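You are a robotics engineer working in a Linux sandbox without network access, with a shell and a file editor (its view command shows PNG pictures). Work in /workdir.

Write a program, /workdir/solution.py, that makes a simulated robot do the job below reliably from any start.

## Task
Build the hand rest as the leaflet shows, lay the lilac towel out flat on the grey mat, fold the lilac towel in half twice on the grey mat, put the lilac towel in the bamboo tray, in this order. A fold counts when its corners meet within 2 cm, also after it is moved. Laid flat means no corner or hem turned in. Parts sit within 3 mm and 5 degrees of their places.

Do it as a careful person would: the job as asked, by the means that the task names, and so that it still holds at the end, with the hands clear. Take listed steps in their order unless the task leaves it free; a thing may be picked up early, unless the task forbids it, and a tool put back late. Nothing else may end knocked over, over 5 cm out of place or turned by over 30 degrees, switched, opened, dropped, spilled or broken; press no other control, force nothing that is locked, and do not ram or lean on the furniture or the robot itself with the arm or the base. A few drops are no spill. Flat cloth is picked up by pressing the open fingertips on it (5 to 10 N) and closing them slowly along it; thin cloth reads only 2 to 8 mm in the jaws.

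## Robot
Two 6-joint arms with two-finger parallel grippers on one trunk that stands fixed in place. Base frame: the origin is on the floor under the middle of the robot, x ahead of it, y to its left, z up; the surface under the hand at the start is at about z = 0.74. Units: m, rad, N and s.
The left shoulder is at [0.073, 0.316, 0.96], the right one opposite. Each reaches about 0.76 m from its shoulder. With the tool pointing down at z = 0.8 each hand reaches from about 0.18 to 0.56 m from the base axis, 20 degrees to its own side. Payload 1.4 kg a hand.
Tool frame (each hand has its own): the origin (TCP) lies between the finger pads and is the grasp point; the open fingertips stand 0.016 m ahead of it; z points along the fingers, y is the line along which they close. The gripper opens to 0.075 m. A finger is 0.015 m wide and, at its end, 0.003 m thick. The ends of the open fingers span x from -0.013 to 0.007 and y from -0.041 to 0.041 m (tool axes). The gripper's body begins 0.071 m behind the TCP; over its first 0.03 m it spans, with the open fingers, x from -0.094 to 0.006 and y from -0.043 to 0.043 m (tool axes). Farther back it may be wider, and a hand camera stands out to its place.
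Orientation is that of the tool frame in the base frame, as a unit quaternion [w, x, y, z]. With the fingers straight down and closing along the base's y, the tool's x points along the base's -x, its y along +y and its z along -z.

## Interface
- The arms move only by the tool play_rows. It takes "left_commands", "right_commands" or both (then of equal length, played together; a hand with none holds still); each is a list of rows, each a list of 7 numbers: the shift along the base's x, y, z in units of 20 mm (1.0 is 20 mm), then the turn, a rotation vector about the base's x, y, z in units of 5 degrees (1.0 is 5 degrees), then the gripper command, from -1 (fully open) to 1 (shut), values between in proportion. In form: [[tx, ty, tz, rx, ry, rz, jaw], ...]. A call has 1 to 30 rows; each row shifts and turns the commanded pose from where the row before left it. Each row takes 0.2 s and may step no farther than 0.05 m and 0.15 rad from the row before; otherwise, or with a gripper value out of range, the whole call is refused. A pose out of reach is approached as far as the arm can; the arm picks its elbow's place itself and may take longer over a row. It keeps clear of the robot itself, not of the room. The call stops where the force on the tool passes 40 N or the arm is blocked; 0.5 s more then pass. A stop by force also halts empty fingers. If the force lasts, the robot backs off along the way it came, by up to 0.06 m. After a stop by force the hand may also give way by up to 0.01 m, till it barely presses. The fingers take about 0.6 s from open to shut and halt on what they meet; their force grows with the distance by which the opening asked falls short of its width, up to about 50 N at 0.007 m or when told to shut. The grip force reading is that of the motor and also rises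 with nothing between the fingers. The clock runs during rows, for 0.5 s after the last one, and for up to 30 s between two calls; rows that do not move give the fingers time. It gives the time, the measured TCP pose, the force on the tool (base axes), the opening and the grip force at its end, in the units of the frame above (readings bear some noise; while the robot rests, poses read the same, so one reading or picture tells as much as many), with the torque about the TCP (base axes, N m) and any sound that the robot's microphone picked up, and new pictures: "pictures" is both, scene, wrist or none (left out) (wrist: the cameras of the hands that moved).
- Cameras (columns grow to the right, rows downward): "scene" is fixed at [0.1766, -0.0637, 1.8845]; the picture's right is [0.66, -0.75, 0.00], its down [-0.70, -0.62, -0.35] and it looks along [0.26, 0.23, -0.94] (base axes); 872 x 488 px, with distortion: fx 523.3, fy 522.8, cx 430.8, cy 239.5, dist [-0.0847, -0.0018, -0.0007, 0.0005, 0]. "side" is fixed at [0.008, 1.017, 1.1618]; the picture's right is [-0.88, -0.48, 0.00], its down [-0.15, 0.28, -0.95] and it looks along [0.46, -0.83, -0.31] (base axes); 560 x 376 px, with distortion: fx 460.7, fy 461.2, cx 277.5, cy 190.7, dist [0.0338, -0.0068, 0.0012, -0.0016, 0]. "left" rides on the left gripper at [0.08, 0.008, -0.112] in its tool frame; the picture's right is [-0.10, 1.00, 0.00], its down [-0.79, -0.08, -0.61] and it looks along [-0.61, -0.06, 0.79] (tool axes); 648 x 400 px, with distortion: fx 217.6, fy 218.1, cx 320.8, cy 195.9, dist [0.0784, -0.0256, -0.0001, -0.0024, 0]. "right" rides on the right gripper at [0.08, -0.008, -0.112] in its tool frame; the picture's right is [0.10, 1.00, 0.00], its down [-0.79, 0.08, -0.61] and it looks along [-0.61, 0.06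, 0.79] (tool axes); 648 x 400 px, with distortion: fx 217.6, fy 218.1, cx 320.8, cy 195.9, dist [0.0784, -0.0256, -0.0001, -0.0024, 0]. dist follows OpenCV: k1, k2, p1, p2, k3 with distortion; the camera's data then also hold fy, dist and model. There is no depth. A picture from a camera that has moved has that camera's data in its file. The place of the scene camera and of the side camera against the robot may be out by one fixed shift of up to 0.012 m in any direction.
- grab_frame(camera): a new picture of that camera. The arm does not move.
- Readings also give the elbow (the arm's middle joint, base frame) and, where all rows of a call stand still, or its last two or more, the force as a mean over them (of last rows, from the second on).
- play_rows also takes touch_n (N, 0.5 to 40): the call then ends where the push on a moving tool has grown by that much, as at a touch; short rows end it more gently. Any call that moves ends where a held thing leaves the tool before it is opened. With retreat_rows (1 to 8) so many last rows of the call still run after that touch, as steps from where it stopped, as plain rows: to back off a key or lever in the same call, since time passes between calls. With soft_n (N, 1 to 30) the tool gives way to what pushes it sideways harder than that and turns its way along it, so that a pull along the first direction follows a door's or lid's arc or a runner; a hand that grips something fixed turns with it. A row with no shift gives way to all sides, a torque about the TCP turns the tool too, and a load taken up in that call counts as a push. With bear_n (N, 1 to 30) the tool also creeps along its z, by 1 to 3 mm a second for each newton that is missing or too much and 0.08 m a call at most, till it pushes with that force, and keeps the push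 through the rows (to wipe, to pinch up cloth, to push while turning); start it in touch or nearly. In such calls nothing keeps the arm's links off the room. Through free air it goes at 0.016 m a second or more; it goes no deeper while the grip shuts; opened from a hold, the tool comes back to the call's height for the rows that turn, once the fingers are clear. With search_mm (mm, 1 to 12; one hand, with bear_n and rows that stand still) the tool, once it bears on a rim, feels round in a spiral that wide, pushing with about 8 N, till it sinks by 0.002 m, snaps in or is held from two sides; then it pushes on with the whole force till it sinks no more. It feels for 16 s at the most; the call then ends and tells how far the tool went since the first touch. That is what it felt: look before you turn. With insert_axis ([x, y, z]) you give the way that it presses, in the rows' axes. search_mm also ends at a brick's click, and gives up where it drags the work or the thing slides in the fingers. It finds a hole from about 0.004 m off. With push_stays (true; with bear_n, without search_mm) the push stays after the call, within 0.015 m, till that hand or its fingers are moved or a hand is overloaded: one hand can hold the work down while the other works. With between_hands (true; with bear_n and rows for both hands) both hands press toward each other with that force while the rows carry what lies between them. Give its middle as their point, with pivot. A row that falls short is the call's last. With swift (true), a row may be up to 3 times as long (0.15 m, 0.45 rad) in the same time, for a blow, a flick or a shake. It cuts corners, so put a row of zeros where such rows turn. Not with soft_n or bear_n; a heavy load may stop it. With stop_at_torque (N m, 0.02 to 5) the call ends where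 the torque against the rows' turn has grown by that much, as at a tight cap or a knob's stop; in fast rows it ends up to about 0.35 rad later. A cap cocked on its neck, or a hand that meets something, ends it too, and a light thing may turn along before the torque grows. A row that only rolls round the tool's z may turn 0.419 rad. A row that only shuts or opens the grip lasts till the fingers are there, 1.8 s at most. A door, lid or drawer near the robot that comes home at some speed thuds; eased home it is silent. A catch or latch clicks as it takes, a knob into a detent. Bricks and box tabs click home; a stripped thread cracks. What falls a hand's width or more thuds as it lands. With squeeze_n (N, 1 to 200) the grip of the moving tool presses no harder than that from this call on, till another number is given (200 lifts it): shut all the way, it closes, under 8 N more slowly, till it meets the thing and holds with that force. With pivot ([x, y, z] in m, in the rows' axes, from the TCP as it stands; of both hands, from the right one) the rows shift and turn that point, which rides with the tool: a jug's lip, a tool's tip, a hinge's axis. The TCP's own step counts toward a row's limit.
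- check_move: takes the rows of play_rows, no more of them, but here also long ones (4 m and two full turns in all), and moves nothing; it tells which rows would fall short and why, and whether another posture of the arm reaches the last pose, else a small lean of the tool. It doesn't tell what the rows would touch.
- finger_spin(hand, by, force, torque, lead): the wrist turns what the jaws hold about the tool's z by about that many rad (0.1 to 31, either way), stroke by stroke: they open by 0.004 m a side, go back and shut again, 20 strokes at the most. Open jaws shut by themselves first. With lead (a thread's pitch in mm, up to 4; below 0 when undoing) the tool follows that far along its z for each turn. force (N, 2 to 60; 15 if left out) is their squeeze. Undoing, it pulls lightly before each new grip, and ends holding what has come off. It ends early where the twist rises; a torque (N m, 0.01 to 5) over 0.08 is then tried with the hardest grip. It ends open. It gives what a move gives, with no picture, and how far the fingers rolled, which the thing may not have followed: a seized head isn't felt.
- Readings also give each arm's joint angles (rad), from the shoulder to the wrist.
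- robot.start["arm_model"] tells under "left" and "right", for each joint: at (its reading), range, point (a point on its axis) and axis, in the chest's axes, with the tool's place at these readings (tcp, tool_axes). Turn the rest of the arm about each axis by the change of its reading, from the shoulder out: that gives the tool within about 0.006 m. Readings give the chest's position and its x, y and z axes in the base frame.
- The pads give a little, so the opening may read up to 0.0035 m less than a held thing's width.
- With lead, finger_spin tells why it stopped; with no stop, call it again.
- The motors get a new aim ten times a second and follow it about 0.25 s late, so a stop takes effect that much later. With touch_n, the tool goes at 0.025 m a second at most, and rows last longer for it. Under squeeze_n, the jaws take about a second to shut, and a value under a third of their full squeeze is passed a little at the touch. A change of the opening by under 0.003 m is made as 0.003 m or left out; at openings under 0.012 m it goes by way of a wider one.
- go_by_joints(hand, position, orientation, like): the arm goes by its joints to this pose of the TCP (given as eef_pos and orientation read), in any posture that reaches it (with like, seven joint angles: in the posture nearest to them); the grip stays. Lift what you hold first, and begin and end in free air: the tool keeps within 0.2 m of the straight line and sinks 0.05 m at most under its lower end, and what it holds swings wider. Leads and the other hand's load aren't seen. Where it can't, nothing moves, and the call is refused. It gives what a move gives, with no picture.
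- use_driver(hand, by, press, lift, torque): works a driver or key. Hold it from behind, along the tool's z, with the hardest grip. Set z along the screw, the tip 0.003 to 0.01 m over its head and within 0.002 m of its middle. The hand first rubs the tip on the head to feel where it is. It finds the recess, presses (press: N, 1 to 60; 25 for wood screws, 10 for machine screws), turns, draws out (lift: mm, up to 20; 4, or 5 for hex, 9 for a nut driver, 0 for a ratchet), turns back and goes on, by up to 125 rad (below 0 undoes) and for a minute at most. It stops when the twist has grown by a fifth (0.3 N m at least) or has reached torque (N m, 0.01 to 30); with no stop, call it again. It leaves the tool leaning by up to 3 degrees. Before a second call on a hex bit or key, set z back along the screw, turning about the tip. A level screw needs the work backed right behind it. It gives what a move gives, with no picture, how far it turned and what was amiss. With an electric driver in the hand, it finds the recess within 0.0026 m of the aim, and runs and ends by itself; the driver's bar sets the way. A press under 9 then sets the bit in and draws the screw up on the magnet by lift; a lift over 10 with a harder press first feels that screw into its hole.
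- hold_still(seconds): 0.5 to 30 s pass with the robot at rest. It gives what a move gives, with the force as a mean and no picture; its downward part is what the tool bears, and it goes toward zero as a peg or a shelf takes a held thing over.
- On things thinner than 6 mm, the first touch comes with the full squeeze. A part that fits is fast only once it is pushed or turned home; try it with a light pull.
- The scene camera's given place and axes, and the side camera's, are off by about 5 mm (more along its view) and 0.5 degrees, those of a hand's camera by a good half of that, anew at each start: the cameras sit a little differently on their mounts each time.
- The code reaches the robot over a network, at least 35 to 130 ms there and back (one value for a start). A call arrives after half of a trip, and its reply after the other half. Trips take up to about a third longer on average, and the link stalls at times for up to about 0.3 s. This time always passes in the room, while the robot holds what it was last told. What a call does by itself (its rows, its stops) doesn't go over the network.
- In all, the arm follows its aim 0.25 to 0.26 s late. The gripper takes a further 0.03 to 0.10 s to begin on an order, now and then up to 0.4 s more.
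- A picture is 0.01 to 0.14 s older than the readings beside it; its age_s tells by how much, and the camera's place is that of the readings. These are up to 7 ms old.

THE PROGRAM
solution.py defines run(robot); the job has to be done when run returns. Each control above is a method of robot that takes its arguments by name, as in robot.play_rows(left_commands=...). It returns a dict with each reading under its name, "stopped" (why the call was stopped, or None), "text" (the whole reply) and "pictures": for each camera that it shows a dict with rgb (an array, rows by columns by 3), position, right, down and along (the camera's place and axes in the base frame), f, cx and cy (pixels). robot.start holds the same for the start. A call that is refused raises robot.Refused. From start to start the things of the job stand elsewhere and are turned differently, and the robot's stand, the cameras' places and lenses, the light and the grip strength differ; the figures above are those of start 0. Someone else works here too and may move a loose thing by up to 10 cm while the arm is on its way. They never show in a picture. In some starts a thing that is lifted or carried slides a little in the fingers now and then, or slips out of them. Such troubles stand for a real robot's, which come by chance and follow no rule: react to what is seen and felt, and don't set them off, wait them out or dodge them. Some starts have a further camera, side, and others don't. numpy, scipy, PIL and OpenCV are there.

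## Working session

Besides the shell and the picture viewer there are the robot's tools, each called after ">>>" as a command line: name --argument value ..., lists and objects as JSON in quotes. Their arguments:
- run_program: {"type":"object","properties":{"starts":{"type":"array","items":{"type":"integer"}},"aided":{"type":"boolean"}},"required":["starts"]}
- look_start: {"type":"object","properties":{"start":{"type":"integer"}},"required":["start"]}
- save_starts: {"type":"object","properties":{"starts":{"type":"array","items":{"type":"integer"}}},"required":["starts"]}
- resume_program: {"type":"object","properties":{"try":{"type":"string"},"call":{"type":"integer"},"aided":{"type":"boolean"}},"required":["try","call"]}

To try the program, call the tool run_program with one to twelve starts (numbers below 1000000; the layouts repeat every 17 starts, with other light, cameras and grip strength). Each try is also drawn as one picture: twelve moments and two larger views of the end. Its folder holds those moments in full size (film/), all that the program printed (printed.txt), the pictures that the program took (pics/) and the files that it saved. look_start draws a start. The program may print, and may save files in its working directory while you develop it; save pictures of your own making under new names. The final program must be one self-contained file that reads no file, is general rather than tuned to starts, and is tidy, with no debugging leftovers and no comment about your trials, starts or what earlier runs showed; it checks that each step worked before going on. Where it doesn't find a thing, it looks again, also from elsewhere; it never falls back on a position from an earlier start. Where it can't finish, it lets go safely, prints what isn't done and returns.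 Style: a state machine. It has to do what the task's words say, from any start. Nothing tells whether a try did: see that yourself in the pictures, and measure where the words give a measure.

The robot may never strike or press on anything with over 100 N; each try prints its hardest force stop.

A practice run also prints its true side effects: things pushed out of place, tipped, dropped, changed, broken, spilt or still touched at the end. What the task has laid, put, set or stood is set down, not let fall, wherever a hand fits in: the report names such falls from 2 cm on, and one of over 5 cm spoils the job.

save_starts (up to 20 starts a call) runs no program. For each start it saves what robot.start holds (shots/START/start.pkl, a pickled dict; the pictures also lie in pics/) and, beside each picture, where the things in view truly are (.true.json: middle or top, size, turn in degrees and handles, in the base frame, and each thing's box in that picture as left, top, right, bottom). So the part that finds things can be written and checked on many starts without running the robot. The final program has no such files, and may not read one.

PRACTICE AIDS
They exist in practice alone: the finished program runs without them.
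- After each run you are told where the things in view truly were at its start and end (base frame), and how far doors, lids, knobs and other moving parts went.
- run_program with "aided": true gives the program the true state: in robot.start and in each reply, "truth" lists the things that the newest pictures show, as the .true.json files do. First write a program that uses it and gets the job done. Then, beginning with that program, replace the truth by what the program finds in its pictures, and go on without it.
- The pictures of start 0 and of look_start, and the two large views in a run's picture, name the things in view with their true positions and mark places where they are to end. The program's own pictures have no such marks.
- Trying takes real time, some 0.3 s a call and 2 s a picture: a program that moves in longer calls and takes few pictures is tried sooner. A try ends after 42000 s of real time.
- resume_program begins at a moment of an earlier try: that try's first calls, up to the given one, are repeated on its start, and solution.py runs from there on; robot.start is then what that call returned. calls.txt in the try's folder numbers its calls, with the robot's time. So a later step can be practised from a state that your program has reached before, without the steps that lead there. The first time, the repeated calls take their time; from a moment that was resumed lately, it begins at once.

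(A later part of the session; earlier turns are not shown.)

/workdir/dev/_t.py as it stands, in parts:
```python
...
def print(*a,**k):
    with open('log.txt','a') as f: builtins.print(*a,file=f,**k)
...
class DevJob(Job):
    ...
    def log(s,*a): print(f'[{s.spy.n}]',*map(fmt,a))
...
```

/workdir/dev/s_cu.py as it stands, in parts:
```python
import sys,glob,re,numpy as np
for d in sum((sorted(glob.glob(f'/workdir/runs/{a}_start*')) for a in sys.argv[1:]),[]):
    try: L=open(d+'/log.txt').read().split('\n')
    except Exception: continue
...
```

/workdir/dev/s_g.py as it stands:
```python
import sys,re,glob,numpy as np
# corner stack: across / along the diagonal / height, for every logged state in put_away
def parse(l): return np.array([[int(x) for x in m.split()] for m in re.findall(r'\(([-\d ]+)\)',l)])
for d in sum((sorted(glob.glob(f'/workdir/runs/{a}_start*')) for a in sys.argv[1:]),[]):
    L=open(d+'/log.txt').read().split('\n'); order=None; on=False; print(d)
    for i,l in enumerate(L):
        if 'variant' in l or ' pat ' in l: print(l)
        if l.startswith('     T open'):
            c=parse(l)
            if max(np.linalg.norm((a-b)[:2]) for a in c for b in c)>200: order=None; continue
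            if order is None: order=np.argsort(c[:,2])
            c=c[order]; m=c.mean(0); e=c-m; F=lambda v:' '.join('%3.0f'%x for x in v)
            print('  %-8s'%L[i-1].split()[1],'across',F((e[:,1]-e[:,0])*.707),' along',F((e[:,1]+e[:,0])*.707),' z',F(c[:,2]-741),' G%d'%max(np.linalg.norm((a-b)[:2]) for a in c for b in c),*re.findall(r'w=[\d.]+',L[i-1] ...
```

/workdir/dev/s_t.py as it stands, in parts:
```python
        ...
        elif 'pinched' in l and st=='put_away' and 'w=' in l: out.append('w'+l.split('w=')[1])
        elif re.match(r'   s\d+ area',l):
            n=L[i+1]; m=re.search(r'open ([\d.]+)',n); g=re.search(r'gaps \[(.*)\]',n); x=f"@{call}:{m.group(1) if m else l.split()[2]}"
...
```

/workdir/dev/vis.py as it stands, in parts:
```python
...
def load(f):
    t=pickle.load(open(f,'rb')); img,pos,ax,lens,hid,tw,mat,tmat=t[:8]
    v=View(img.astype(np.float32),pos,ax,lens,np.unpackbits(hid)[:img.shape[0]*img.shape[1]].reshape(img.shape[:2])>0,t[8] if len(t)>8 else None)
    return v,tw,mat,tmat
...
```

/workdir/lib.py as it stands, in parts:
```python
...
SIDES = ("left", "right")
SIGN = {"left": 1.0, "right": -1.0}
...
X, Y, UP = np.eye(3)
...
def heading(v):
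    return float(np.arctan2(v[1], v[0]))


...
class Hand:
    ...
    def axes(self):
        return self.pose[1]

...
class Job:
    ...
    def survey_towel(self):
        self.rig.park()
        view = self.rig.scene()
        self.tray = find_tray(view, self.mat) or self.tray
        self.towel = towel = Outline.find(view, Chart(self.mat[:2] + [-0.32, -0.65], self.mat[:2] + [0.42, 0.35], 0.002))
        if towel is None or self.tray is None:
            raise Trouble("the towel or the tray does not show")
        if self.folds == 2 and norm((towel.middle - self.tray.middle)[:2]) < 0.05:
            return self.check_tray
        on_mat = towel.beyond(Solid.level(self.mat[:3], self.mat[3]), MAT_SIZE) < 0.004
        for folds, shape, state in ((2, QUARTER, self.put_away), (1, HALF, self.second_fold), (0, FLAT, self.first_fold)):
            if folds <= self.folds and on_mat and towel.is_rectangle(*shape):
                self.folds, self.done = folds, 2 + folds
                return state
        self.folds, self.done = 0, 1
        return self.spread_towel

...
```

>>> run_program --starts '[0,3,4,7,9,10,13,15,16,1,6,2]' --aided true

```text
start 0: the program ran to its end; ended at 443 s after 291 calls; force stops 0; side effects: none; picture: runs/048_start0/film.png
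truly, at the start (base frame, m): hand rest foot middle [0.501, 0.342, 0.75], turned -159.0 degrees; wrist cushion middle [0.499, 0.481, 0.76], turned -3.0 degrees; gold post middle [0.276, 0.423, 0.772], turned 84.0 degrees; gold post middle [0.305, 0.332, 0.772], turned -16.0 degrees; gold post middle [0.288, 0.472, 0.772], turned -135.0 degrees; lilac towel middle [0.339, -0.218, 0.76], its own corners [[0.403, -0.126, 0.743], [0.368, -0.259, 0.743], [0.385, -0.331, 0.743], [0.221, -0.157, 0.749]], 36% lying open; grey mat top [0.412, 0.1, 0.741], turned -90.0 degrees; tray top [0.577, -0.23, 0.745], turned -90.0 degrees; bamboo tray middle [0.577, -0.23, 0.752], turned -90.0 degrees
truly, at the end (base frame, m): hand rest foot middle [0.377, 0.603, 0.749], turned -159.0 degrees; wrist cushion middle [0.377, 0.603, 0.821], turned 21.0 degrees; gold post middle [0.378, 0.603, 0.779], turned 98.0 degrees; gold post middle [0.311, 0.579, 0.779], turned 25.0 degrees; gold post middle [0.442, 0.628, 0.779], turned -131.0 degrees; lilac towel middle [0.569, -0.239, 0.762], its own corners [[0.503, -0.312, 0.76], [0.496, -0.305, 0.766], [0.487, -0.296, 0.772], [0.488, -0.29, 0.782]], 23% lying open; grey mat top [0.412, 0.1, 0.741], turned -90.0 degrees; tray top [0.577, -0.23, 0.745], turned -90.0 degrees

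start 3: the program ran to its end; ended at 529 s after 348 calls; force stops 0; side effects: none; picture: runs/048_start3/film.png
truly, at the start (base frame, m): hand rest foot middle [0.641, 0.435, 0.749], turned 78.0 degrees; wrist cushion middle [0.494, 0.513, 0.76], turned 64.0 degrees; gold post middle [0.383, 0.397, 0.772], turned -6.0 degrees; gold post middle [0.342, 0.414, 0.772], turned 12.0 degrees; gold post middle [0.388, 0.564, 0.772], turned -144.0 degrees; lilac towel middle [0.442, -0.239, 0.759], its own corners [[0.511, -0.144, 0.743], [0.48, -0.274, 0.743], [0.515, -0.323, 0.746], [0.297, -0.2, 0.75]], 35% lying open; grey mat top [0.512, 0.1, 0.741], turned -90.0 degrees; tray top [0.677, -0.23, 0.745], turned -90.0 degrees
truly, at the end (base frame, m): hand rest foot middle [0.45, 0.47, 0.749], turned 164.0 degrees; wrist cushion middle [0.45, 0.47, 0.821], turned -15.0 degrees; gold post middle [0.517, 0.452, 0.779], turned -5.0 degrees; gold post middle [0.382, 0.488, 0.779], turned 19.0 degrees; gold post middle [0.449, 0.47, 0.779], turned -160.0 degrees; lilac towel middle [0.669, -0.24, 0.762], its own corners [[0.583, -0.301, 0.762], [0.591, -0.308, 0.767], [0.608, -0.305, 0.756], [0.593, -0.286, 0.776]], 24% lying open; grey mat top [0.512, 0.1, 0.741], turned -90.0 degrees; tray top [0.675, -0.23, 0.745], turned -90.0 degrees

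start 4: the program ran to its end; ended at 477 s after 328 calls; force stops 0; side effects: none; picture: runs/048_start4/film.png
truly, at the start (base frame, m): hand rest foot middle [0.438, 0.254, 0.749], turned 3.0 degrees; wrist cushion middle [0.497, 0.426, 0.76], turned 62.0 degrees; gold post middle [0.285, 0.263, 0.772], turned -144.0 degrees; gold post middle [0.32, 0.411, 0.772], turned -6.0 degrees; gold post middle [0.262, 0.48, 0.772], turned 33.0 degrees; lilac towel middle [0.353, -0.375, 0.76], its own corners [[0.427, -0.286, 0.743], [0.387, -0.411, 0.743], [0.424, -0.462, 0.746], [0.212, -0.331, 0.751]], 34% lying open; grey mat top [0.412, 0.0, 0.741], turned -90.0 degrees; tray top [0.577, -0.33, 0.745], turned -90.0 degrees; leaflet middle [0.74, 0.274, 0.873], turned -83.0 degrees
truly, at the end (base frame, m): hand rest foot middle [0.41, 0.541, 0.749], turned 33.0 degrees; wrist cushion middle [0.41, 0.54, 0.821], turned 33.0 degrees; gold post middle [0.351, 0.503, 0.779], turned -96.0 degrees; gold post middle [0.469, 0.579, 0.779], turned 5.0 degrees; gold post middle [0.411, 0.541, 0.779], turned 25.0 degrees; lilac towel middle [0.57, -0.344, 0.765], its own corners [[0.495, -0.408, 0.751], [0.498, -0.396, 0.748], [0.499, -0.404, 0.781], [0.487, -0.407, 0.757]], 23% lying open; grey mat top [0.412, 0.0, 0.741], turned -90.0 degrees; tray top [0.577, -0.33, 0.745], turned -90.0 degrees

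start 7: the program ran to its end; ended at 447 s after 287 calls; force stops 0; side effects: none; picture: runs/048_start7/film.png
truly, at the start (base frame, m): hand rest foot middle [0.443, 0.247, 0.749], turned -165.0 degrees; wrist cushion middle [0.509, 0.427, 0.76], turned 13.0 degrees; gold post middle [0.282, 0.334, 0.772], turned 173.0 degrees; gold post middle [0.312, 0.422, 0.772], turned 31.0 degrees; gold post middle [0.301, 0.253, 0.772], turned -93.0 degrees; lilac towel middle [0.416, -0.357, 0.761], its own corners [[0.507, -0.294, 0.743], [0.453, -0.402, 0.743], [0.451, -0.466, 0.748], [0.314, -0.263, 0.75]], 32% lying open; grey mat top [0.462, 0.0, 0.741], turned -90.0 degrees; tray top [0.627, -0.33, 0.745], turned -90.0 degrees
truly, at the end (base frame, m): hand rest foot middle [0.447, 0.313, 0.749], turned 180.0 degrees; wrist cushion middle [0.446, 0.314, 0.821], turned 0.0 degrees; gold post middle [0.447, 0.314, 0.779], turned 165.0 degrees; gold post middle [0.377, 0.314, 0.779], turned 8.0 degrees; gold post middle [0.517, 0.313, 0.779], turned -80.0 degrees; lilac towel middle [0.625, -0.313, 0.766], its own corners [[0.59, -0.355, 0.748], [0.545, -0.385, 0.749], [0.542, -0.386, 0.759], [0.54, -0.377, 0.767]], 22% lying open; grey mat top [0.462, 0.0, 0.741], turned -90.0 degrees; tray top [0.627, -0.33, 0.745], turned -90.0 degrees

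start 9: the program ran to its end; ended at 428 s after 293 calls; force stops 0; side effects: none; picture: runs/048_start9/film.png
truly, at the start (base frame, m): hand rest foot middle [0.358, 0.209, 0.75], turned -142.0 degrees; wrist cushion middle [0.518, 0.466, 0.76], turned -54.0 degrees; gold post middle [0.486, 0.254, 0.772], turned 67.0 degrees; gold post middle [0.331, 0.426, 0.772], turned -113.0 degrees; gold post middle [0.549, 0.217, 0.772], turned 18.0 degrees; lilac towel middle [0.331, -0.374, 0.76], its own corners [[0.396, -0.282, 0.743], [0.375, -0.415, 0.742], [0.401, -0.467, 0.744], [0.184, -0.339, 0.748]], 37% lying open; grey mat top [0.412, 0.0, 0.741], turned -90.0 degrees; tray top [0.577, -0.33, 0.745], turned -90.0 degrees
truly, at the end (base frame, m): hand rest foot middle [0.364, 0.352, 0.749], turned -172.0 degrees; wrist cushion middle [0.365, 0.352, 0.821], turned 8.0 degrees; gold post middle [0.295, 0.342, 0.779], turned 82.0 degrees; gold post middle [0.433, 0.362, 0.779], turned -128.0 degrees; gold post middle [0.364, 0.352, 0.779], turned -54.0 degrees; lilac towel middle [0.566, -0.307, 0.764], its own corners [[0.497, -0.38, 0.764], [0.51, -0.395, 0.763], [0.514, -0.367, 0.748], [0.497, -0.373, 0.773]], 22% lying open; grey mat top [0.412, 0.0, 0.741], turned -90.0 degrees; tray top [0.576, -0.33, 0.745], turned -90.0 degrees

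start 10: the program ran to its end; ended at 428 s after 260 calls; force stops 0; side effects: none; picture: runs/048_start10/film.png
truly, at the start (base frame, m): hand rest foot middle [0.406, 0.179, 0.75], turned -71.0 degrees; wrist cushion middle [0.452, 0.402, 0.76], turned 105.0 degrees; gold post middle [0.28, 0.196, 0.772], turned -83.0 degrees; gold post middle [0.315, 0.314, 0.772], turned 177.0 degrees; gold post middle [0.269, 0.285, 0.772], turned -50.0 degrees; lilac towel middle [0.335, -0.423, 0.76], its own corners [[0.387, -0.315, 0.743], [0.398, -0.442, 0.743], [0.424, -0.491, 0.746], [0.201, -0.398, 0.749]], 32% lying open; grey mat top [0.412, -0.05, 0.741], turned -90.0 degrees; tray top [0.577, -0.38, 0.745], turned -90.0 degrees
truly, at the end (base frame, m): hand rest foot middle [0.471, 0.239, 0.749], turned 4.0 degrees; wrist cushion middle [0.428, 0.407, 0.768], turned 107.0 degrees; gold post middle [0.471, 0.239, 0.78], turned -72.0 degrees; gold post middle [0.542, 0.244, 0.779], turned 167.0 degrees; gold post middle [0.401, 0.234, 0.78], turned -53.0 degrees; lilac towel middle [0.335, -0.423, 0.76], its own corners [[0.387, -0.315, 0.743], [0.398, -0.442, 0.743], [0.424, -0.491, 0.746], [0.201, -0.398, 0.749]], 32% lying open; grey mat top [0.412, -0.05, 0.741], turned -90.0 degrees; tray top [0.577, -0.38, 0.745], turned -90.0 degrees

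start 13: the program ran to its end; ended at 479 s after 316 calls; force stops 0; side effects: none; picture: runs/048_start13/film.png
truly, at the start (base frame, m): hand rest foot middle [0.543, 0.184, 0.75], turned 22.0 degrees; wrist cushion middle [0.484, 0.371, 0.76], turned 153.0 degrees; gold post middle [0.354, 0.191, 0.772], turned 122.0 degrees; gold post middle [0.307, 0.284, 0.772], turned 37.0 degrees; gold post middle [0.328, 0.425, 0.772], turned 48.0 degrees; lilac towel middle [0.406, -0.406, 0.76], its own corners [[0.474, -0.311, 0.743], [0.444, -0.439, 0.743], [0.47, -0.498, 0.749], [0.274, -0.355, 0.75]], 33% lying open; grey mat top [0.462, -0.05, 0.741], turned -90.0 degrees; tray top [0.627, -0.38, 0.745], turned -90.0 degrees
truly, at the end (base frame, m): hand rest foot middle [0.45, 0.288, 0.749], turned -24.0 degrees; wrist cushion middle [0.45, 0.288, 0.821], turned 156.0 degrees; gold post middle [0.514, 0.26, 0.779], turned 133.0 degrees; gold post middle [0.45, 0.288, 0.779], turned 38.0 degrees; gold post middle [0.385, 0.316, 0.779], turned 26.0 degrees; lilac towel middle [0.62, -0.391, 0.765], its own corners [[0.551, -0.45, 0.753], [0.549, -0.466, 0.754], [0.546, -0.464, 0.763], [0.549, -0.46, 0.773]], 21% lying open; grey mat top [0.462, -0.05, 0.741], turned -90.0 degrees; tray top [0.626, -0.38, 0.745], turned -90.0 degrees

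start 15: the program ran to its end; ended at 567 s after 362 calls; force stops 0; side effects: none; picture: runs/048_start15/film.png
truly, at the start (base frame, m): hand rest foot middle [0.577, 0.367, 0.75], turned 45.0 degrees; wrist cushion middle [0.411, 0.507, 0.76], turned 1.0 degrees; gold post middle [0.421, 0.426, 0.772], turned -106.0 degrees; gold post middle [0.339, 0.568, 0.772], turned 125.0 degrees; gold post middle [0.347, 0.389, 0.772], turned -55.0 degrees; lilac towel middle [0.451, -0.23, 0.761], its own corners [[0.549, -0.17, 0.743], [0.489, -0.274, 0.743], [0.484, -0.34, 0.75], [0.357, -0.132, 0.75]], 30% lying open; grey mat top [0.512, 0.15, 0.741], turned -90.0 degrees; tray top [0.677, -0.18, 0.745], turned -90.0 degrees
truly, at the end (base frame, m): hand rest foot middle [0.417, 0.523, 0.749], turned 30.0 degrees; wrist cushion middle [0.418, 0.524, 0.821], turned 30.0 degrees; gold post middle [0.417, 0.524, 0.779], turned -93.0 degrees; gold post middle [0.478, 0.558, 0.779], turned 113.0 degrees; gold post middle [0.356, 0.489, 0.779], turned -40.0 degrees; lilac towel middle [0.396, 0.052, 0.755], its own corners [[0.32, -0.012, 0.76], [0.317, -0.021, 0.748], [0.335, -0.018, 0.745], [0.315, 0.004, 0.759]], 26% lying open; grey mat top [0.512, 0.15, 0.741], turned -90.0 degrees; tray top [0.677, -0.18, 0.745], turned -90.0 degrees

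start 16: the program ran to its end; ended at 494 s after 337 calls; force stops 0; side effects: none; picture: runs/048_start16/film.png
truly, at the start (base frame, m): hand rest foot middle [0.55, 0.405, 0.749], turned -6.0 degrees; wrist cushion middle [0.522, 0.624, 0.76], turned -84.0 degrees; gold post middle [0.317, 0.486, 0.772], turned 125.0 degrees; gold post middle [0.415, 0.543, 0.772], turned -125.0 degrees; gold post middle [0.361, 0.43, 0.772], turned -21.0 degrees; lilac towel middle [0.385, -0.184, 0.76], its own corners [[0.463, -0.1, 0.743], [0.417, -0.221, 0.742], [0.448, -0.274, 0.746], [0.255, -0.127, 0.749]], 34% lying open; grey mat top [0.462, 0.15, 0.741], turned -90.0 degrees; tray top [0.627, -0.18, 0.745], turned -90.0 degrees
truly, at the end (base frame, m): hand rest foot middle [0.337, 0.637, 0.749], turned 55.0 degrees; wrist cushion middle [0.337, 0.638, 0.821], turned -125.0 degrees; gold post middle [0.337, 0.637, 0.779], turned 138.0 degrees; gold post middle [0.378, 0.694, 0.779], turned 161.0 degrees; gold post middle [0.297, 0.58, 0.779], turned 5.0 degrees; lilac towel middle [0.621, -0.191, 0.762], its own corners [[0.546, -0.269, 0.757], [0.552, -0.277, 0.754], [0.586, -0.263, 0.748], [0.552, -0.249, 0.767]], 25% lying open; grey mat top [0.462, 0.15, 0.741], turned -90.0 degrees; tray top [0.627, -0.18, 0.745], turned -90.0 degrees

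start 1: the program ran to its end; ended at 532 s after 354 calls; force stops 0; side effects: none; picture: runs/048_start1/film.png
truly, at the start (base frame, m): hand rest foot middle [0.505, 0.261, 0.75], turned -171.0 degrees; wrist cushion middle [0.525, 0.435, 0.76], turned 7.0 degrees; gold post middle [0.376, 0.37, 0.772], turned -170.0 degrees; gold post middle [0.597, 0.348, 0.772], turned 2.0 degrees; gold post middle [0.32, 0.334, 0.772], turned 140.0 degrees; lilac towel middle [0.421, -0.288, 0.761], its own corners [[0.495, -0.207, 0.743], [0.45, -0.32, 0.742], [0.476, -0.394, 0.754], [0.302, -0.215, 0.749]], 32% lying open; grey mat top [0.512, 0.05, 0.741], turned -90.0 degrees; tray top [0.677, -0.28, 0.745], turned -90.0 degrees
truly, at the end (base frame, m): hand rest foot middle [0.428, 0.555, 0.749], turned -141.0 degrees; wrist cushion middle [0.429, 0.555, 0.821], turned 39.0 degrees; gold post middle [0.483, 0.599, 0.779], turned -148.0 degrees; gold post middle [0.374, 0.511, 0.779], turned 31.0 degrees; gold post middle [0.428, 0.554, 0.779], turned 167.0 degrees; lilac towel middle [0.658, -0.288, 0.762], its own corners [[0.58, -0.345, 0.764], [0.589, -0.346, 0.752], [0.575, -0.341, 0.77], [0.585, -0.358, 0.763]], 23% lying open; grey mat top [0.512, 0.05, 0.741], turned -90.0 degrees; tray top [0.675, -0.28, 0.745], turned -90.0 degrees

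start 6: the program ran to its end; ended at 487 s after 315 calls; force stops 0; side effects: none; picture: runs/048_start6/film.png
truly, at the start (base frame, m): hand rest foot middle [0.553, 0.252, 0.75], turned 123.0 degrees; wrist cushion middle [0.565, 0.485, 0.76], turned 18.0 degrees; gold post middle [0.395, 0.343, 0.772], turned 165.0 degrees; gold post middle [0.336, 0.367, 0.772], turned -79.0 degrees; gold post middle [0.376, 0.445, 0.772], turned 54.0 degrees; lilac towel middle [0.381, -0.246, 0.76], its own corners [[0.458, -0.172, 0.744], [0.412, -0.275, 0.742], [0.43, -0.348, 0.749], [0.272, -0.162, 0.749]], 32% lying open; grey mat top [0.462, 0.05, 0.741], turned -90.0 degrees; tray top [0.627, -0.28, 0.745], turned -90.0 degrees
truly, at the end (base frame, m): hand rest foot middle [0.377, 0.557, 0.749], turned -147.0 degrees; wrist cushion middle [0.378, 0.557, 0.821], turned 33.0 degrees; gold post middle [0.319, 0.519, 0.779], turned -162.0 degrees; gold post middle [0.377, 0.557, 0.779], turned -54.0 degrees; gold post middle [0.436, 0.595, 0.779], turned 31.0 degrees; lilac towel middle [0.612, -0.292, 0.764], its own corners [[0.548, -0.355, 0.749], [0.537, -0.361, 0.753], [0.534, -0.358, 0.759], [0.534, -0.341, 0.761]], 22% lying open; grey mat top [0.462, 0.05, 0.741], turned -90.0 degrees; tray top [0.627, -0.28, 0.745], turned -90.0 degrees

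start 2: the program ran to its end; ended at 458 s after 303 calls; force stops 0; side effects: none; picture: runs/048_start2/film.png
truly, at the start (base frame, m): hand rest foot middle [0.381, 0.238, 0.749], turned 84.0 degrees; wrist cushion middle [0.63, 0.198, 0.76], turned 3.0 degrees; gold post middle [0.485, 0.31, 0.772], turned -2.0 degrees; gold post middle [0.636, 0.278, 0.772], turned -178.0 degrees; gold post middle [0.346, 0.414, 0.772], turned -141.0 degrees; lilac towel middle [0.43, -0.365, 0.759], its own corners [[0.523, -0.297, 0.743], [0.468, -0.412, 0.743], [0.462, -0.482, 0.745], [0.324, -0.272, 0.749]], 36% lying open; grey mat top [0.512, -0.05, 0.741], turned -90.0 degrees; tray top [0.677, -0.38, 0.745], turned -90.0 degrees
truly, at the end (base frame, m): hand rest foot middle [0.396, 0.345, 0.749], turned 54.0 degrees; wrist cushion middle [0.397, 0.346, 0.821], turned 54.0 degrees; gold post middle [0.438, 0.402, 0.779], turned 12.0 degrees; gold post middle [0.396, 0.345, 0.779], turned 125.0 degrees; gold post middle [0.355, 0.289, 0.779], turned -164.0 degrees; lilac towel middle [0.661, -0.386, 0.765], its own corners [[0.587, -0.437, 0.75], [0.58, -0.448, 0.751], [0.575, -0.437, 0.767], [0.577, -0.434, 0.776]], 22% lying open; grey mat top [0.512, -0.05, 0.741], turned -90.0 degrees; tray top [0.677, -0.38, 0.745], turned -90.0 degrees
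```

```bash
cd /workdir && python3 dev/s_t.py 048 500; python3 dev/s_f.py 048 | grep -v "put over\|put down\|sec fold" | sed 's/ flat nl.*| F1h/ F1h/'; echo; python3 dev/s_g.py 048 | grep -v "folded\|trouble" | cut -c1-110
```

```text
0 t=442.8 k F p p p c @183:0.36 dragr @198:0.85 hang @223:0.98 F1 @247:0.49g10 F2 @266:0.26g19 TRAY w7.3 @289:0.23g26 CHECK
1 t=531.8 k F p p p c @198:0.32 dragr @213:0.84 hang @238:0.75 hang @263:0.75 hang @287:1.0 F1 @311:0.52g13 F2 @330:0.27g20 TRAY w9.9 @352:0.23g19 CHECK
2 t=458.0 k F p p p !(the post is not in the hand) p c @194:0.36 dragr @209:0.97 hang @234:1.0 F1 @258:0.49g11 F2 @277:0.26g17 TRAY w8.6 @301:0.22g14 CHECK
3 t=529.2 k C F !(the foot is not in the hand) F p p p c @216:0.35 dragr @243:0.51 hang @268:0.97 F1 @305:0.51g17 F2 @324:0.27g21 TRAY w8.7 @346:0.24g25 CHECK
4 t=476.8 k F p p p c @176:0.34 dragr @191:0.8 dragr @209:0.63 hang @233:0.73 hang @259:0.99 F1 @283:0.5g19 F2 @302:0.27g22 TRAY w8.7 @326:0.23g15 CHECK
6 t=486.8 k F p p p c @185:0.32 dragr @200:0.94 hang @225:0.99 F1 !(the towel slipped out of the fingers) @249:0.98 F1 @271:0.5g8 F2 @289:0.26g22 TRAY w9.7 @313:0.22g20 CHECK
7 t=446.9 k F p p p c @178:0.32 dragr @193:0.97 hang @218:0.99 F1 @241:0.5g6 F2 @260:0.26g16 TRAY w8.8 @285:0.22g57 CHECK
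9 t=428.3 k F p p p c @185:0.37 dragr @200:0.57 hang !(the way is out of the left hand's reach) @226:0.98 F1 @248:0.5g8 F2 @266:0.26g19 TRAY w8.9 @291:0.22g28 CHECK
10 t=422.7 k F p !(the post was stopped on its way) S p p !(the post is not in the hand) p p ! p c !(the cushion is not where it was) c ! c ! c ! c ! c ! c ! c ! !(build the hand rest, lay the towel out flat,)
13 t=479.4 k F p p p c !(the cushion did not meet its seat) c @210:0.33 dragr @225:0.97 hang @250:1.0 F1 @273:0.51g7 F2 @292:0.26g16 TRAY w8.9 @314:0.21g16 CHECK
15 t=566.6 k C F p p p c @223:0.3 dragr @238:0.96 dragl @256:0.54 hang @280:0.98 hang @305:0.98 F1 @329:0.5g18 F2 @348:0.26g29 TRAY !(the fingers did not get all layers of the fo) @353:0.26g29 TRAY ! @357:0.26g29 TRAY ! @361:0.26g29 !(put the towel in the tray)
16 t=493.8 k F p p p c @179:0.34 dragr @206:0.52 hang @244:0.84 hang @269:0.99 F1 @293:0.51g25 F2 @312:0.28g25 TRAY w7.6 @335:0.25g40 CHECK

  0 F1h L 9,-18 R 11,0 | F1 L -1,-10 R 8,-7 (moved -1,0 -2,0)
      sec area 8,-8,9 -4,6,9 3,11,18  G19
      put pinc 4,2,7 2,4,15 8,10,22  G12
      put area -7,7,6 -16,16,12 -15,22,22  G26
  1 F1h L 20,-18 R 9,5 | F1 L 11,-8 R 1,-3 (moved 0,5 0,0)
      sec area 0,0,5 2,0,11 -6,19,18  G20
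      put pinc 2,2,10 5,-3,13 5,8,9  G11
      put area -9,1,12 -4,-12,11 -14,5,18  G19
  2 F1h L 9,-20 R 17,5 | F1 L -3,-11 R -7,-4 (moved 4,1 -3,-6)
      sec area -7,-7,4 -4,9,14 3,7,21  G17
      put pinc -7,-7,12 1,3,21 6,10,35  G21
      put area -7,-11,1 -12,0,17 -10,3,26  G14
  3 F1h L 6,-22 R 1,8 | F1 L -16,-7 R -4,-2 (moved 8,3 1,-2)
      sec area -7,-3,13 -13,4,13 7,12,18  G21
      put pinc 0,-2,23 -5,-1,25 8,15,35  G20
      put area -17,-3,11 -25,4,6 -15,19,20  G25
  4 F1h L 15,-17 R 11,5 | F1 L -15,-12 R 3,-7 (moved 1,-1 -3,0)
      sec area 3,-8,6 -3,-7,15 16,5,27  G22
      put pinc -1,-3,11 -2,-7,29 11,5,42  G17
      put area -3,-12,3 -11,-11,9 1,-8,33  G15
  6 flat nl 295,167 fl 297,4 fr 285,-292 nr -4,-280 | F1 L 295,0 R 290,-12 (moved 1,0 0,0)
  6 F1h L 11,-16 R 7,3 | F1 L 2,-7 R -5,-7 (moved 0,1 -1,-1)
      sec area -6,-8,7 -6,-1,12 -6,15,18  G23
      put pinc -7,-7,8 -3,-5,18 4,7,15  G17
      put area -11,-6,4 -14,-3,10 -14,14,12  G20
  7 F1h L 12,-17 R 2,9 | F1 L 0,-7 R -5,-3 (moved 1,0 1,-2)
      sec area -3,-7,7 -6,2,13 0,9,19  G16
      put pinc 1,-8,10 -1,-2,23 8,7,28  G16
      put area -45,-29,1 -48,-30,11 -50,-21,19  G56
  9 F1h L 11,-15 R 11,4 | F1 L 0,-7 R 8,0 (moved 0,0 -3,-3)
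      sec area 7,-1,16 -7,12,10 -2,16,16  G19
      put pinc 2,-1,16 6,6,23 11,14,29  G17
      put area -3,-28,15 -17,-13,16 -17,-6,25  G28
 13 F1h L 11,-17 R 2,7 | F1 L 1,-7 R -7,-2 (moved 0,0 2,-2)
      sec area -7,-4,6 -6,4,12 -1,11,19  G16
      put pinc -9,-3,8 -4,-1,18 3,7,23  G15
      put area -2,-16,1 -5,-14,10 -2,-10,20  G16
 15 F1h L 22,-18 R 15,5 | F1 L 4,-9 R -18,-3 (moved -2,-1 0,-1)
      sec area -18,-3,3 -15,6,15 -20,22,14  G29
      put area -18,-3,3 -15,6,15 -20,22,14  G29
 16 F1h L 17,-16 R 6,15 | F1 L -5,-3 R -25,1 (moved -1,1 2,-2)
      sec area -24,2,9 -25,2,19 -10,16,18  G25
      put pinc -19,-10,12 -14,-9,34 2,5,36  G25
      put area -34,-14,6 -40,-6,9 -34,14,19  G40

/workdir/runs/048_start0
  area     across  -0 -12   7   5  along  -3  -3  -1   7  z   3  12  12  21  G19
  pinched  across  -0  -2   1   1  along  -5  -1  -1   7  z  21  28  36  43  G12 w=7.3
  over     across  -5  -3   1   7  along   2   1  -3   0  z 253 257 262 273  G11 w=7.0
  down     across  -2  -1   1   2  along  -4  -2  -1   8  z  38  43  50  58  G12 w=6.6
  area     across -15  -5   8  11  along  -1  -1  -1   4  z  19  25  31  41  G26
/workdir/runs/048_start1
  area     across  -4  -4  14  -5  along  -3  -3   7  -1  z   4   9  22  15  G20
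  pinched  across   1   1   3  -5  along  -3  -1   6  -2  z  24  34  33  37  G11 w=9.9
  over     across  -4   1   3  -0  along   2  -1   5  -6  z 250 258 261 263  G11 w=9.2
  down     across  -0   1   2  -3  along  -1  -1   6  -3  z  17  25  28  29  G10 w=8.2
  area     across  -4   3  10  -9  along   6   0  -1  -5  z  11  23  29  22  G19
/workdir/runs/048_start10
/workdir/runs/048_start13
  area     across  -4  -2   3   4  along   1  -7  -1   8  z   3   9  15  22  G16
  pinched  across  -2   2  -0   1  along   1  -7  -2   8  z  25  33  43  48  G15 w=8.9
  over     across  -9  -0   2   7  along   7  -3  -5   1  z 260 258 268 278  G17 w=8.3
  down     across  -5   2   1   2  along   2  -7  -4   8  z  17  28  39  46  G14 w=7.6
  area     across   5  -4  -1  -0  along   9  -4  -5   0  z  12  13  22  32  G16
/workdir/runs/048_start15
  area     across -14  -3  16   1  along   5 -10   6  -1  z   4   7  18  19  G29
  area     across -14  -3  16   1  along   5 -10   6  -1  z   4   7  18  19  G29
  area     across -14  -3  16   1  along   5 -10   6  -1  z   4   7  18  19  G29
  area     across -14  -3  16   1  along   5 -10   6  -1  z   4   7  18  19  G29
/workdir/runs/048_start16
  area     across -14   4   4   5  along   7  -9  11  -9  z   3  12  21  22  G25
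  pinched  across  -3   3  -1   1  along   8 -13  13  -8  z  15  27  51  49  G25 w=7.6
  over     across -13   0   8   5  along  23  -4  -3 -16  z 257 250 284 268  G42 w=7.3
  down     across -11   5   3   3  along  15 -15  11 -11  z  18  39  66  63  G33 w=7.0
  area     across -18  -4  16   6  along  20 -14   6 -12  z   7  13  26  16  G40
/workdir/runs/048_start2
  area     across  -3  -3   6  -0  along  -0 -10   3   7  z   3   7  17  24  G17
  pinched  across  -1  -1   0   2  along  -1 -11   2  10  z  24  36  45  59  G21 w=8.6
  over     across  -9  -8   2  14  along   6  -6   2  -2  z 259 259 271 285  G24 w=8.3
  down     across  -4  -4   2   7  along  -0 -11   3   8  z  40  46  58  76  G22 w=7.9
  area     across  -4  -7   5   5  along   7  -6  -2   2  z   9  10  26  35  G14
/workdir/runs/048_start3
  area     across  -5  -2   7  -1  along   0  -7  -6  13  z   3  16  16  21  G21
  pinched  across  -2  -3   1   3  along  -3  -4  -7  14  z  12  35  37  47  G20 w=8.7
  over     across  -8  -2   0  10  along   8  -5  -7   3  z 259 268 265 287  G18 w=8.0
  down     across  -3  -3   1   4  along   1  -5  -9  13  z  18  36  35  50  G22 w=7.8
  area     across -14  -4   7  10  along   7  -8  -8   9  z  15  26  21  35  G25
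/workdir/runs/048_start4
  area     across   5  -3   2  -3  along  -1  -5  -8  14  z   3   9  18  30  G22
  pinched  across   2   1  -1  -2  along  -1  -3  -7  11  z  13  24  42  55  G17 w=8.7
  over     across  -8  -3   3   8  along  10   3 -11  -2  z 250 255 272 291  G23 w=8.1
  down     across   1   2  -2  -2  along  -1  -3  -7  10  z  26  36  56  69  G16 w=7.8
  area     across   3  -3   3  -3  along   8  -3  -8   3  z   7  10  16  40  G15
/workdir/runs/048_start6
  area     across  -4  -6  -1  11  along   2  -8  -3   8  z   3  10  15  21  G23
  pinched  across  -0  -0  -2   2  along   2  -8  -4  10  z  21  29  39  36  G17 w=9.7
  over     across  -5  -1   0   6  along   8  -6  -7   5  z 252 253 262 266  G15 w=9.0
  down     across  -2   2  -2   2  along   2  -7  -3   8  z  33  44  51  51  G15 w=8.7
  area     across  -8  -4   0  12  along   6  -6  -6   6  z   8  12  18  20  G20
/workdir/runs/048_start7
  area     across  -2  -5   3   4  along   1  -6  -2   7  z   3  10  16  22  G16
  pinched  across   2  -4   1   1  along  -1  -6  -3  10  z  19  29  42  47  G16 w=8.8
  over     across  -8  -7   5   9  along   7  -2  -6   1  z 251 253 263 273  G18 w=8.0
  down     across  -5  -2   3   4  along  40 -20 -16  -4  z   7  22  39  44  G60 w=7.8
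  area     across -11   0   2   9  along  39 -13 -16 -11  z   7   8  18  26  G56
/workdir/runs/048_start9
  area     across  -5 -11   8   8  along  -4  -0  -1   5  z   6  22  16  22  G19
  pinched  across   0  -2   0   2  along  -7  -6   2  11  z  16  32  39  45  G17 w=8.9
  over     across  -5  -3   2   6  along   1  -4  -2   5  z 258 264 274 283  G13 w=7.8
  down     across  -0  -1  -0   1  along  11 -12  -4   5  z   5  23  33  39  G23 w=7.0
  area     across   2 -16   5  10  along  15  -7  -6  -1  z   7  22  23  32  G28
```

```bash
cd /workdir && cat > dev/s_r.py <<'EOF'
from vis import *
import re
def parse(l): return np.array([[int(x) for x in m.split()] for m in re.findall(r'\(([-\d ]+)\)',l)])
f=lambda v:'%4d%4d%4d'%tuple(v)
rows=[]
for d in sorted(sum((glob.glob(f'/workdir/runs/{a}_start*') for a in sys.argv[1:]),[])):
    L=open(d+'/log.txt').read().split('\n'); st=None
    for i,l in enumerate(L):
        if l.startswith('== '): st=l.split()[1]
        if st=='first_fold' and ' pinched ' in l and ' l p' in l and ' r p' in l: pin=(parse(l),parse(L[i+1]),int(l.split()[2][1:]))
        if st=='first_fold' and ' folded ' in l:
            P=parse(l); H=parse(L[i+1]); k=int(l.split()[2][1:]); W=re.findall(r'w=([\d.]+)',l)
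            j=next(j for j in range(i,len(L)) if re.match(r'   s\d+ area',L[j])); A=parse(L[j+1])
            for s,side in enumerate(SIDES):
                o=np.argsort(-H[:,1]*SIGN[side])[:2]; t,b=o[np.argsort(-H[o,2])]
                v=load(glob.glob(f'{d}/s{k-1+s:03d}_*.pkl')[0])[0]; v0=load(glob.glob(f'{d}/s{pin[2]-1+s:03d}_*.pkl')[0])[0]
                yw=lambda v:np.degrees(heading(np.cross(UP,v.axes[:,0] if abs(np.linalg.det(v.axes)-1)<.1 else v.axes[0])))
                m=[1,SIGN[side],1]
                rows.append((-(A[t]-H[t])[0],f"{d[-11:].replace('start',''):8s}{side[0]} w{W[s]} pinch T-p{f((pin[1][t]-pin[0][s])*m)} | p-B{f((P[s]-H[b])*m)} | T-p{f((H[t]-P[s])*m)} | jump{f((A[t]-H[t])*m)} | end-p{f((A[t]-P[s])*m)} | T-B{f((A[t]-A[b])*m)} | yaw {yw(v0)*SIGN[side]:4.0f} {yw(v)*SIGN[side]:4.0f} p{f(P[s])} s{k-1+s}"))
for r in sorted(rows): print(r[1])
EOF
python3 dev/s_r.py 047 048
```

```text
/048_9  r w2.6 pinch T-p   1   0   1 | p-B  11  -3  11 | T-p   0  -1  -2 | jump  -1   5  12 | end-p  -1   4  10 | T-B   8   0  15 | yaw  131   54 p 268-154 755 s37
047_14  r w1.8 pinch T-p   1  -1   1 | p-B   3  -1  11 | T-p  -2  -3   1 | jump  -1   6  -3 | end-p  -3   3  -2 | T-B   0   2   8 | yaw  134   41 p 296-163 755 s38
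/048_0  r w2.1 pinch T-p  -1   3   3 | p-B  12  -1  11 | T-p  -1   1   3 | jump  -2   8  -4 | end-p  -3   9  -1 | T-B   8   7   7 | yaw  133   38 p 264 -60 756 s37
047_12  r w1.5 pinch T-p  -4   0   3 | p-B   9  -4  12 | T-p  -3   1   0 | jump  -2   7  -2 | end-p  -5   8  -2 | T-B   4   4   9 | yaw  131   38 p 303-108 756 s40
/047_5  r w2.2 pinch T-p   0   0   3 | p-B   6  -2  12 | T-p  -2  -1   3 | jump  -4   7  -3 | end-p  -6   6   0 | T-B   0   4   9 | yaw  134   40 p 295-160 756 s71
/047_9  r w2.6 pinch T-p   0   2  -1 | p-B   9  -2  11 | T-p   0  -1  -2 | jump  -5   7  10 | end-p  -5   6   8 | T-B   4   4  17 | yaw  132   63 p 268-155 756 s38
/048_3  r w1.5 pinch T-p  -1   0  -2 | p-B  -1  -7  10 | T-p   2  -1  -2 | jump  -5   9   9 | end-p  -3   8   7 | T-B  -4   2  17 | yaw  134   39 p 346 -45 756 s45
/047_9  r w2.6 pinch T-p   0   3   4 | p-B   9   1  13 | T-p   0  -2   4 | jump  -6  10  -1 | end-p  -6   8   3 | T-B   2   8  14 | yaw  129   54 p 269-164 756 s64
/047_1  r w1.9 pinch T-p   0   1   2 | p-B  15  -3  11 | T-p  -1   3   3 | jump  -7  11  -5 | end-p  -8  14  -2 | T-B   7  11   9 | yaw  135   40 p 339-101 755 s42
/047_3  r w2.3 pinch T-p  -5   4   3 | p-B   3   0  11 | T-p   3   1   5 | jump  -7  11  -3 | end-p  -4  12   2 | T-B  -1  12  12 | yaw  135   40 p 340 -59 754 s45
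/047_6  r w1.9 pinch T-p  -3   6   4 | p-B   1  -2  11 | T-p   2  -1   6 | jump  -7  12  -5 | end-p  -5  11   1 | T-B  -4   9  12 | yaw  128   39 p 305-116 755 s42
/047_8  r w2.0 pinch T-p   0   4   7 | p-B   3  -1  12 | T-p   0  -2   5 | jump  -7  11  -7 | end-p  -7   9  -2 | T-B  -4   8   8 | yaw  132   41 p 298-161 755 s38
/048_7  r w2.1 pinch T-p   4   0   6 | p-B   5  -6   9 | T-p  -3  -3   4 | jump  -7  12  -7 | end-p -10   9  -3 | T-B  -5   3   9 | yaw  133   42 p 307-161 756 s37
/047_2  r w2.2 pinch T-p   1   5   7 | p-B   8   1  12 | T-p   0   0   8 | jump  -8  12  -5 | end-p  -8  12   3 | T-B   9   8  14 | yaw  128   47 p 365-166 755 s44
/047_4  r w2.0 pinch T-p  -1   2   3 | p-B   9   1  11 | T-p   2  -1   1 | jump  -8  10  -2 | end-p  -6   9  -1 | T-B   3  10  10 | yaw  134   57 p 241-163 755 s78
/048_1  r w2.1 pinch T-p  -2   3   1 | p-B   9  -7  12 | T-p   0   2   2 | jump  -8   8  -7 | end-p  -8  10  -5 | T-B   1   3   6 | yaw  132   39 p 339-104 756 s55
/048_4  r w2.0 pinch T-p   1   0   0 | p-B  10  -4  12 | T-p   1  -1  -1 | jump  -8  12  -1 | end-p  -7  11  -2 | T-B   3   7   9 | yaw  133   39 p 244-158 756 s47
/047_4  r w2.0 pinch T-p  -1   2   0 | p-B   5   0  11 | T-p   2  -1  -1 | jump  -9  10  -2 | end-p  -7   9  -3 | T-B  -2   9   8 | yaw  131   39 p 250-165 755 s50
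/047_9  l w1.9 pinch T-p   1   1   1 | p-B   6 -24   3 | T-p  -2   2   1 | jump  -9   5  -6 | end-p -11   7  -5 | T-B  -4 -17  -1 | yaw  135   58 p 258  99 756 s63
/048_1  l w1.9 pinch T-p -11   3  -2 | p-B   9 -22  10 | T-p  11   4  -1 | jump  -9  10   3 | end-p   2  14   2 | T-B  11  -8  12 | yaw  130   45 p 346 159 756 s54
/048_6  l w2.1 pinch T-p  -5   3   1 | p-B  12 -19   7 | T-p  -1   3   0 | jump  -9   9   1 | end-p -10  12   1 | T-B   2  -7   7 | yaw  131   40 p 308 149 756 s41
047_14  l w2.1 pinch T-p  -1   1   0 | p-B   7 -22   9 | T-p  -4   2   0 | jump  -9  10   1 | end-p -13  12   1 | T-B  -7 -10   7 | yaw  134   40 p 293 102 755 s37
048_13  r w2.2 pinch T-p  -1   2   4 | p-B   2  -6   9 | T-p   0  -1   5 | jump  -9   9  -9 | end-p  -9   8  -4 | T-B  -7   2   7 | yaw  130   41 p 299-163 755 s42
/047_6  l w2.1 pinch T-p  -4   2   0 | p-B   9 -23   3 | T-p   0   3   0 | jump -10  10   3 | end-p -10  13   3 | T-B   0 -11   9 | yaw  136   39 p 307 145 757 s41
/047_8  l w2.2 pinch T-p  -2   2   0 | p-B   6 -23   8 | T-p  -1   2   0 | jump -10  11   0 | end-p -11  13   0 | T-B  -5 -10   7 | yaw  133   40 p 293 102 756 s37
/048_0  l w2.4 pinch T-p   0   3   6 | p-B  12 -19   7 | T-p  -3   1   6 | jump -10   8  -4 | end-p -13   9   2 | T-B  -1 -10   7 | yaw  134   46 p 264 204 755 s36
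048_13  l w2.1 pinch T-p   0   2   3 | p-B  15 -21   6 | T-p  -4   4   1 | jump -10  10   1 | end-p -14  14   2 | T-B   1  -7   6 | yaw  136   40 p 303 103 754 s41
/047_2  l w2.2 pinch T-p  -4   2   0 | p-B  14 -25  10 | T-p  -1   3  -2 | jump -11   7   2 | end-p -12  10   0 | T-B   2 -14   8 | yaw  138   43 p 346  98 755 s43
/047_3  l w2.1 pinch T-p  -4   2  -1 | p-B   4 -23   6 | T-p   0   0   0 | jump -11   8  -2 | end-p -11   8  -2 | T-B  -8 -15   2 | yaw  135   54 p 344 209 756 s44
/048_6  r w2.3 pinch T-p  -3   5   7 | p-B   8   0  12 | T-p  -1  -3   8 | jump -11  10  -7 | end-p -12   7   1 | T-B  -5   7  13 | yaw  131   41 p 297-114 756 s42
/048_7  l w2.5 pinch T-p  -2   0   1 | p-B  11 -18   7 | T-p   1   1   1 | jump -11  10  -1 | end-p -10  11   0 | T-B   0  -7   7 | yaw  135   40 p 306 104 756 s36
/048_9  l w2.2 pinch T-p  -1   3   3 | p-B  14 -18   8 | T-p  -3   3   4 | jump -11   8  -4 | end-p -14  11   0 | T-B   0  -7   8 | yaw  136   50 p 261 107 755 s36
047_11  l w2.1 pinch T-p  -1   1   2 | p-B   5 -22   6 | T-p  -3   0   2 | jump -11  10  -3 | end-p -14  10  -1 | T-B  -9 -12   6 | yaw  136   41 p 294 101 756 s37
/047_1  l w2.1 pinch T-p  -9   2  -2 | p-B   2 -23   9 | T-p   8   6  -2 | jump -12  12   1 | end-p  -4  18  -1 | T-B  -2  -4   6 | yaw  132   44 p 341 156 756 s41
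/047_5  l w2.2 pinch T-p  -3   3   5 | p-B   8 -21   2 | T-p  -3   3   8 | jump -12   9  -7 | end-p -15  12   1 | T-B  -7  -9   4 | yaw  136   40 p 294 107 755 s70
/048_2  l w2.5 pinch T-p  -3   1   0 | p-B  11 -20   6 | T-p  -2   0  -2 | jump -12   9  -1 | end-p -14   9  -3 | T-B  -3 -11   2 | yaw  133   41 p 357  94 757 s38
/047_5  l w2.3 pinch T-p  -3   6   6 | p-B   6 -23   7 | T-p  -3   4   8 | jump -13  14  -6 | end-p -16  18   2 | T-B -10  -5  10 | yaw  125   32 p 291 104 755 s37
/047_5  r w2.3 pinch T-p   0   1   7 | p-B   7   0  12 | T-p  -1  -3   7 | jump -13   6 -13 | end-p -14   3  -6 | T-B  -7   3   6 | yaw  139   64 p 257-160 756 s38
047_11  r w1.5 pinch T-p -14   3   0 | p-B   4  -4  12 | T-p   5   1   4 | jump -16  19  -5 | end-p -11  20  -1 | T-B  -7  16  10 | yaw  130   42 p 302-160 755 s38
047_12  l w1.5 pinch T-p  -2  -1  -1 | p-B  16 -22  12 | T-p  -1  -1  -2 | jump -18   7  -2 | end-p -19   6  -4 | T-B  -3 -16   5 | yaw  137   40 p 304 153 757 s39
048_15  l w2.0 pinch T-p  -1   2  -1 | p-B  22 -18   2 | T-p   0   0  -1 | jump -18  10  -4 | end-p -18  10  -5 | T-B   4  -9   0 | yaw  134   64 p 372 261 757 s51
/048_3  l w2.3 pinch T-p  -3   3   1 | p-B   5 -21   9 | T-p   1  -1   3 | jump -23  16  -8 | end-p -22  15  -5 | T-B -16  -7   6 | yaw  131   55 p 353 216 757 s44
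048_16  l w2.0 pinch T-p -25   9   0 | p-B  14 -22   7 | T-p   3   6   4 | jump -23  14 -10 | end-p -20  20  -6 | T-B  -5  -3   3 | yaw  133   65 p 313 273 756 s46
/048_2  r w2.2 pinch T-p  -1   3   3 | p-B  16  -6  13 | T-p   1   1   3 | jump -24  10  -7 | end-p -23  11  -4 | T-B  -7   4   9 | yaw  132   48 p 362-169 757 s39
/048_4  l w2.5 pinch T-p   1   3  -4 | p-B  16 -20  12 | T-p  -1   3   5 | jump -28   4 -15 | end-p -29   7 -10 | T-B -15 -12   0 | yaw  136   40 p 249 104 756 s46
/047_4  l w2.2 pinch T-p   1   3  -6 | p-B  11 -24  11 | T-p   0   2   3 | jump -29   6  -8 | end-p -29   8  -5 | T-B -18 -16   6 | yaw  132   37 p 250 101 756 s77
/047_4  l w2.2 pinch T-p   2   0  -3 | p-B  14 -21  13 | T-p  -3  -1   2 | jump -30   6 -13 | end-p -33   5 -11 | T-B -19 -16   1 | yaw  135   40 p 253 104 757 s49
/047_9  l w2.2 pinch T-p  -1   1  -1 | p-B  22 -21  10 | T-p   0   3  -1 | jump -30   3  -6 | end-p -30   6  -7 | T-B  -8 -14   4 | yaw  136   50 p 266 103 757 s37
048_16  r w2.2 pinch T-p   1   1  -4 | p-B   6  -8  14 | T-p   0  -7  -5 | jump -31  14   0 | end-p -31   7  -5 | T-B -25  -1   9 | yaw  135   40 p 304  14 758 s47
048_15  r w1.7 pinch T-p -11   8  -3 | p-B   8  -6  13 | T-p   7   1   4 | jump -33   9 -16 | end-p -26  10 -12 | T-B -18   3   1 | yaw  136   40 p 360  -6 759 s52
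```

```bash
cd /workdir && python3 - <<'EOF'
import cv2,glob,numpy as np
L=[('048_start4',46),('047_start4',49),('047_start9',37),('048_start16',47),('048_start6',41),('048_start7',36),('048_start13',41),('048_start13',42)]
ims=[]
for d,k in L:
    f=glob.glob(f'runs/{d}/s{k:03d}_*.png')[0]; x=cv2.imread(f)[30:290,170:480]; x=cv2.resize(x,(372,312),interpolation=cv2.INTER_CUBIC)
    x=np.clip((x.astype(float)-40)*1.5,0,255).astype(np.uint8)
    cv2.putText(x,f'{d} {f[-9:-4]}',(4,300),0,.5,(0,255,255),1); ims.append(x)
cv2.imwrite('my/a.png',np.vstack([np.hstack(ims[:4]),np.hstack(ims[4:])]))
EOF
```

```text
(no output)
```

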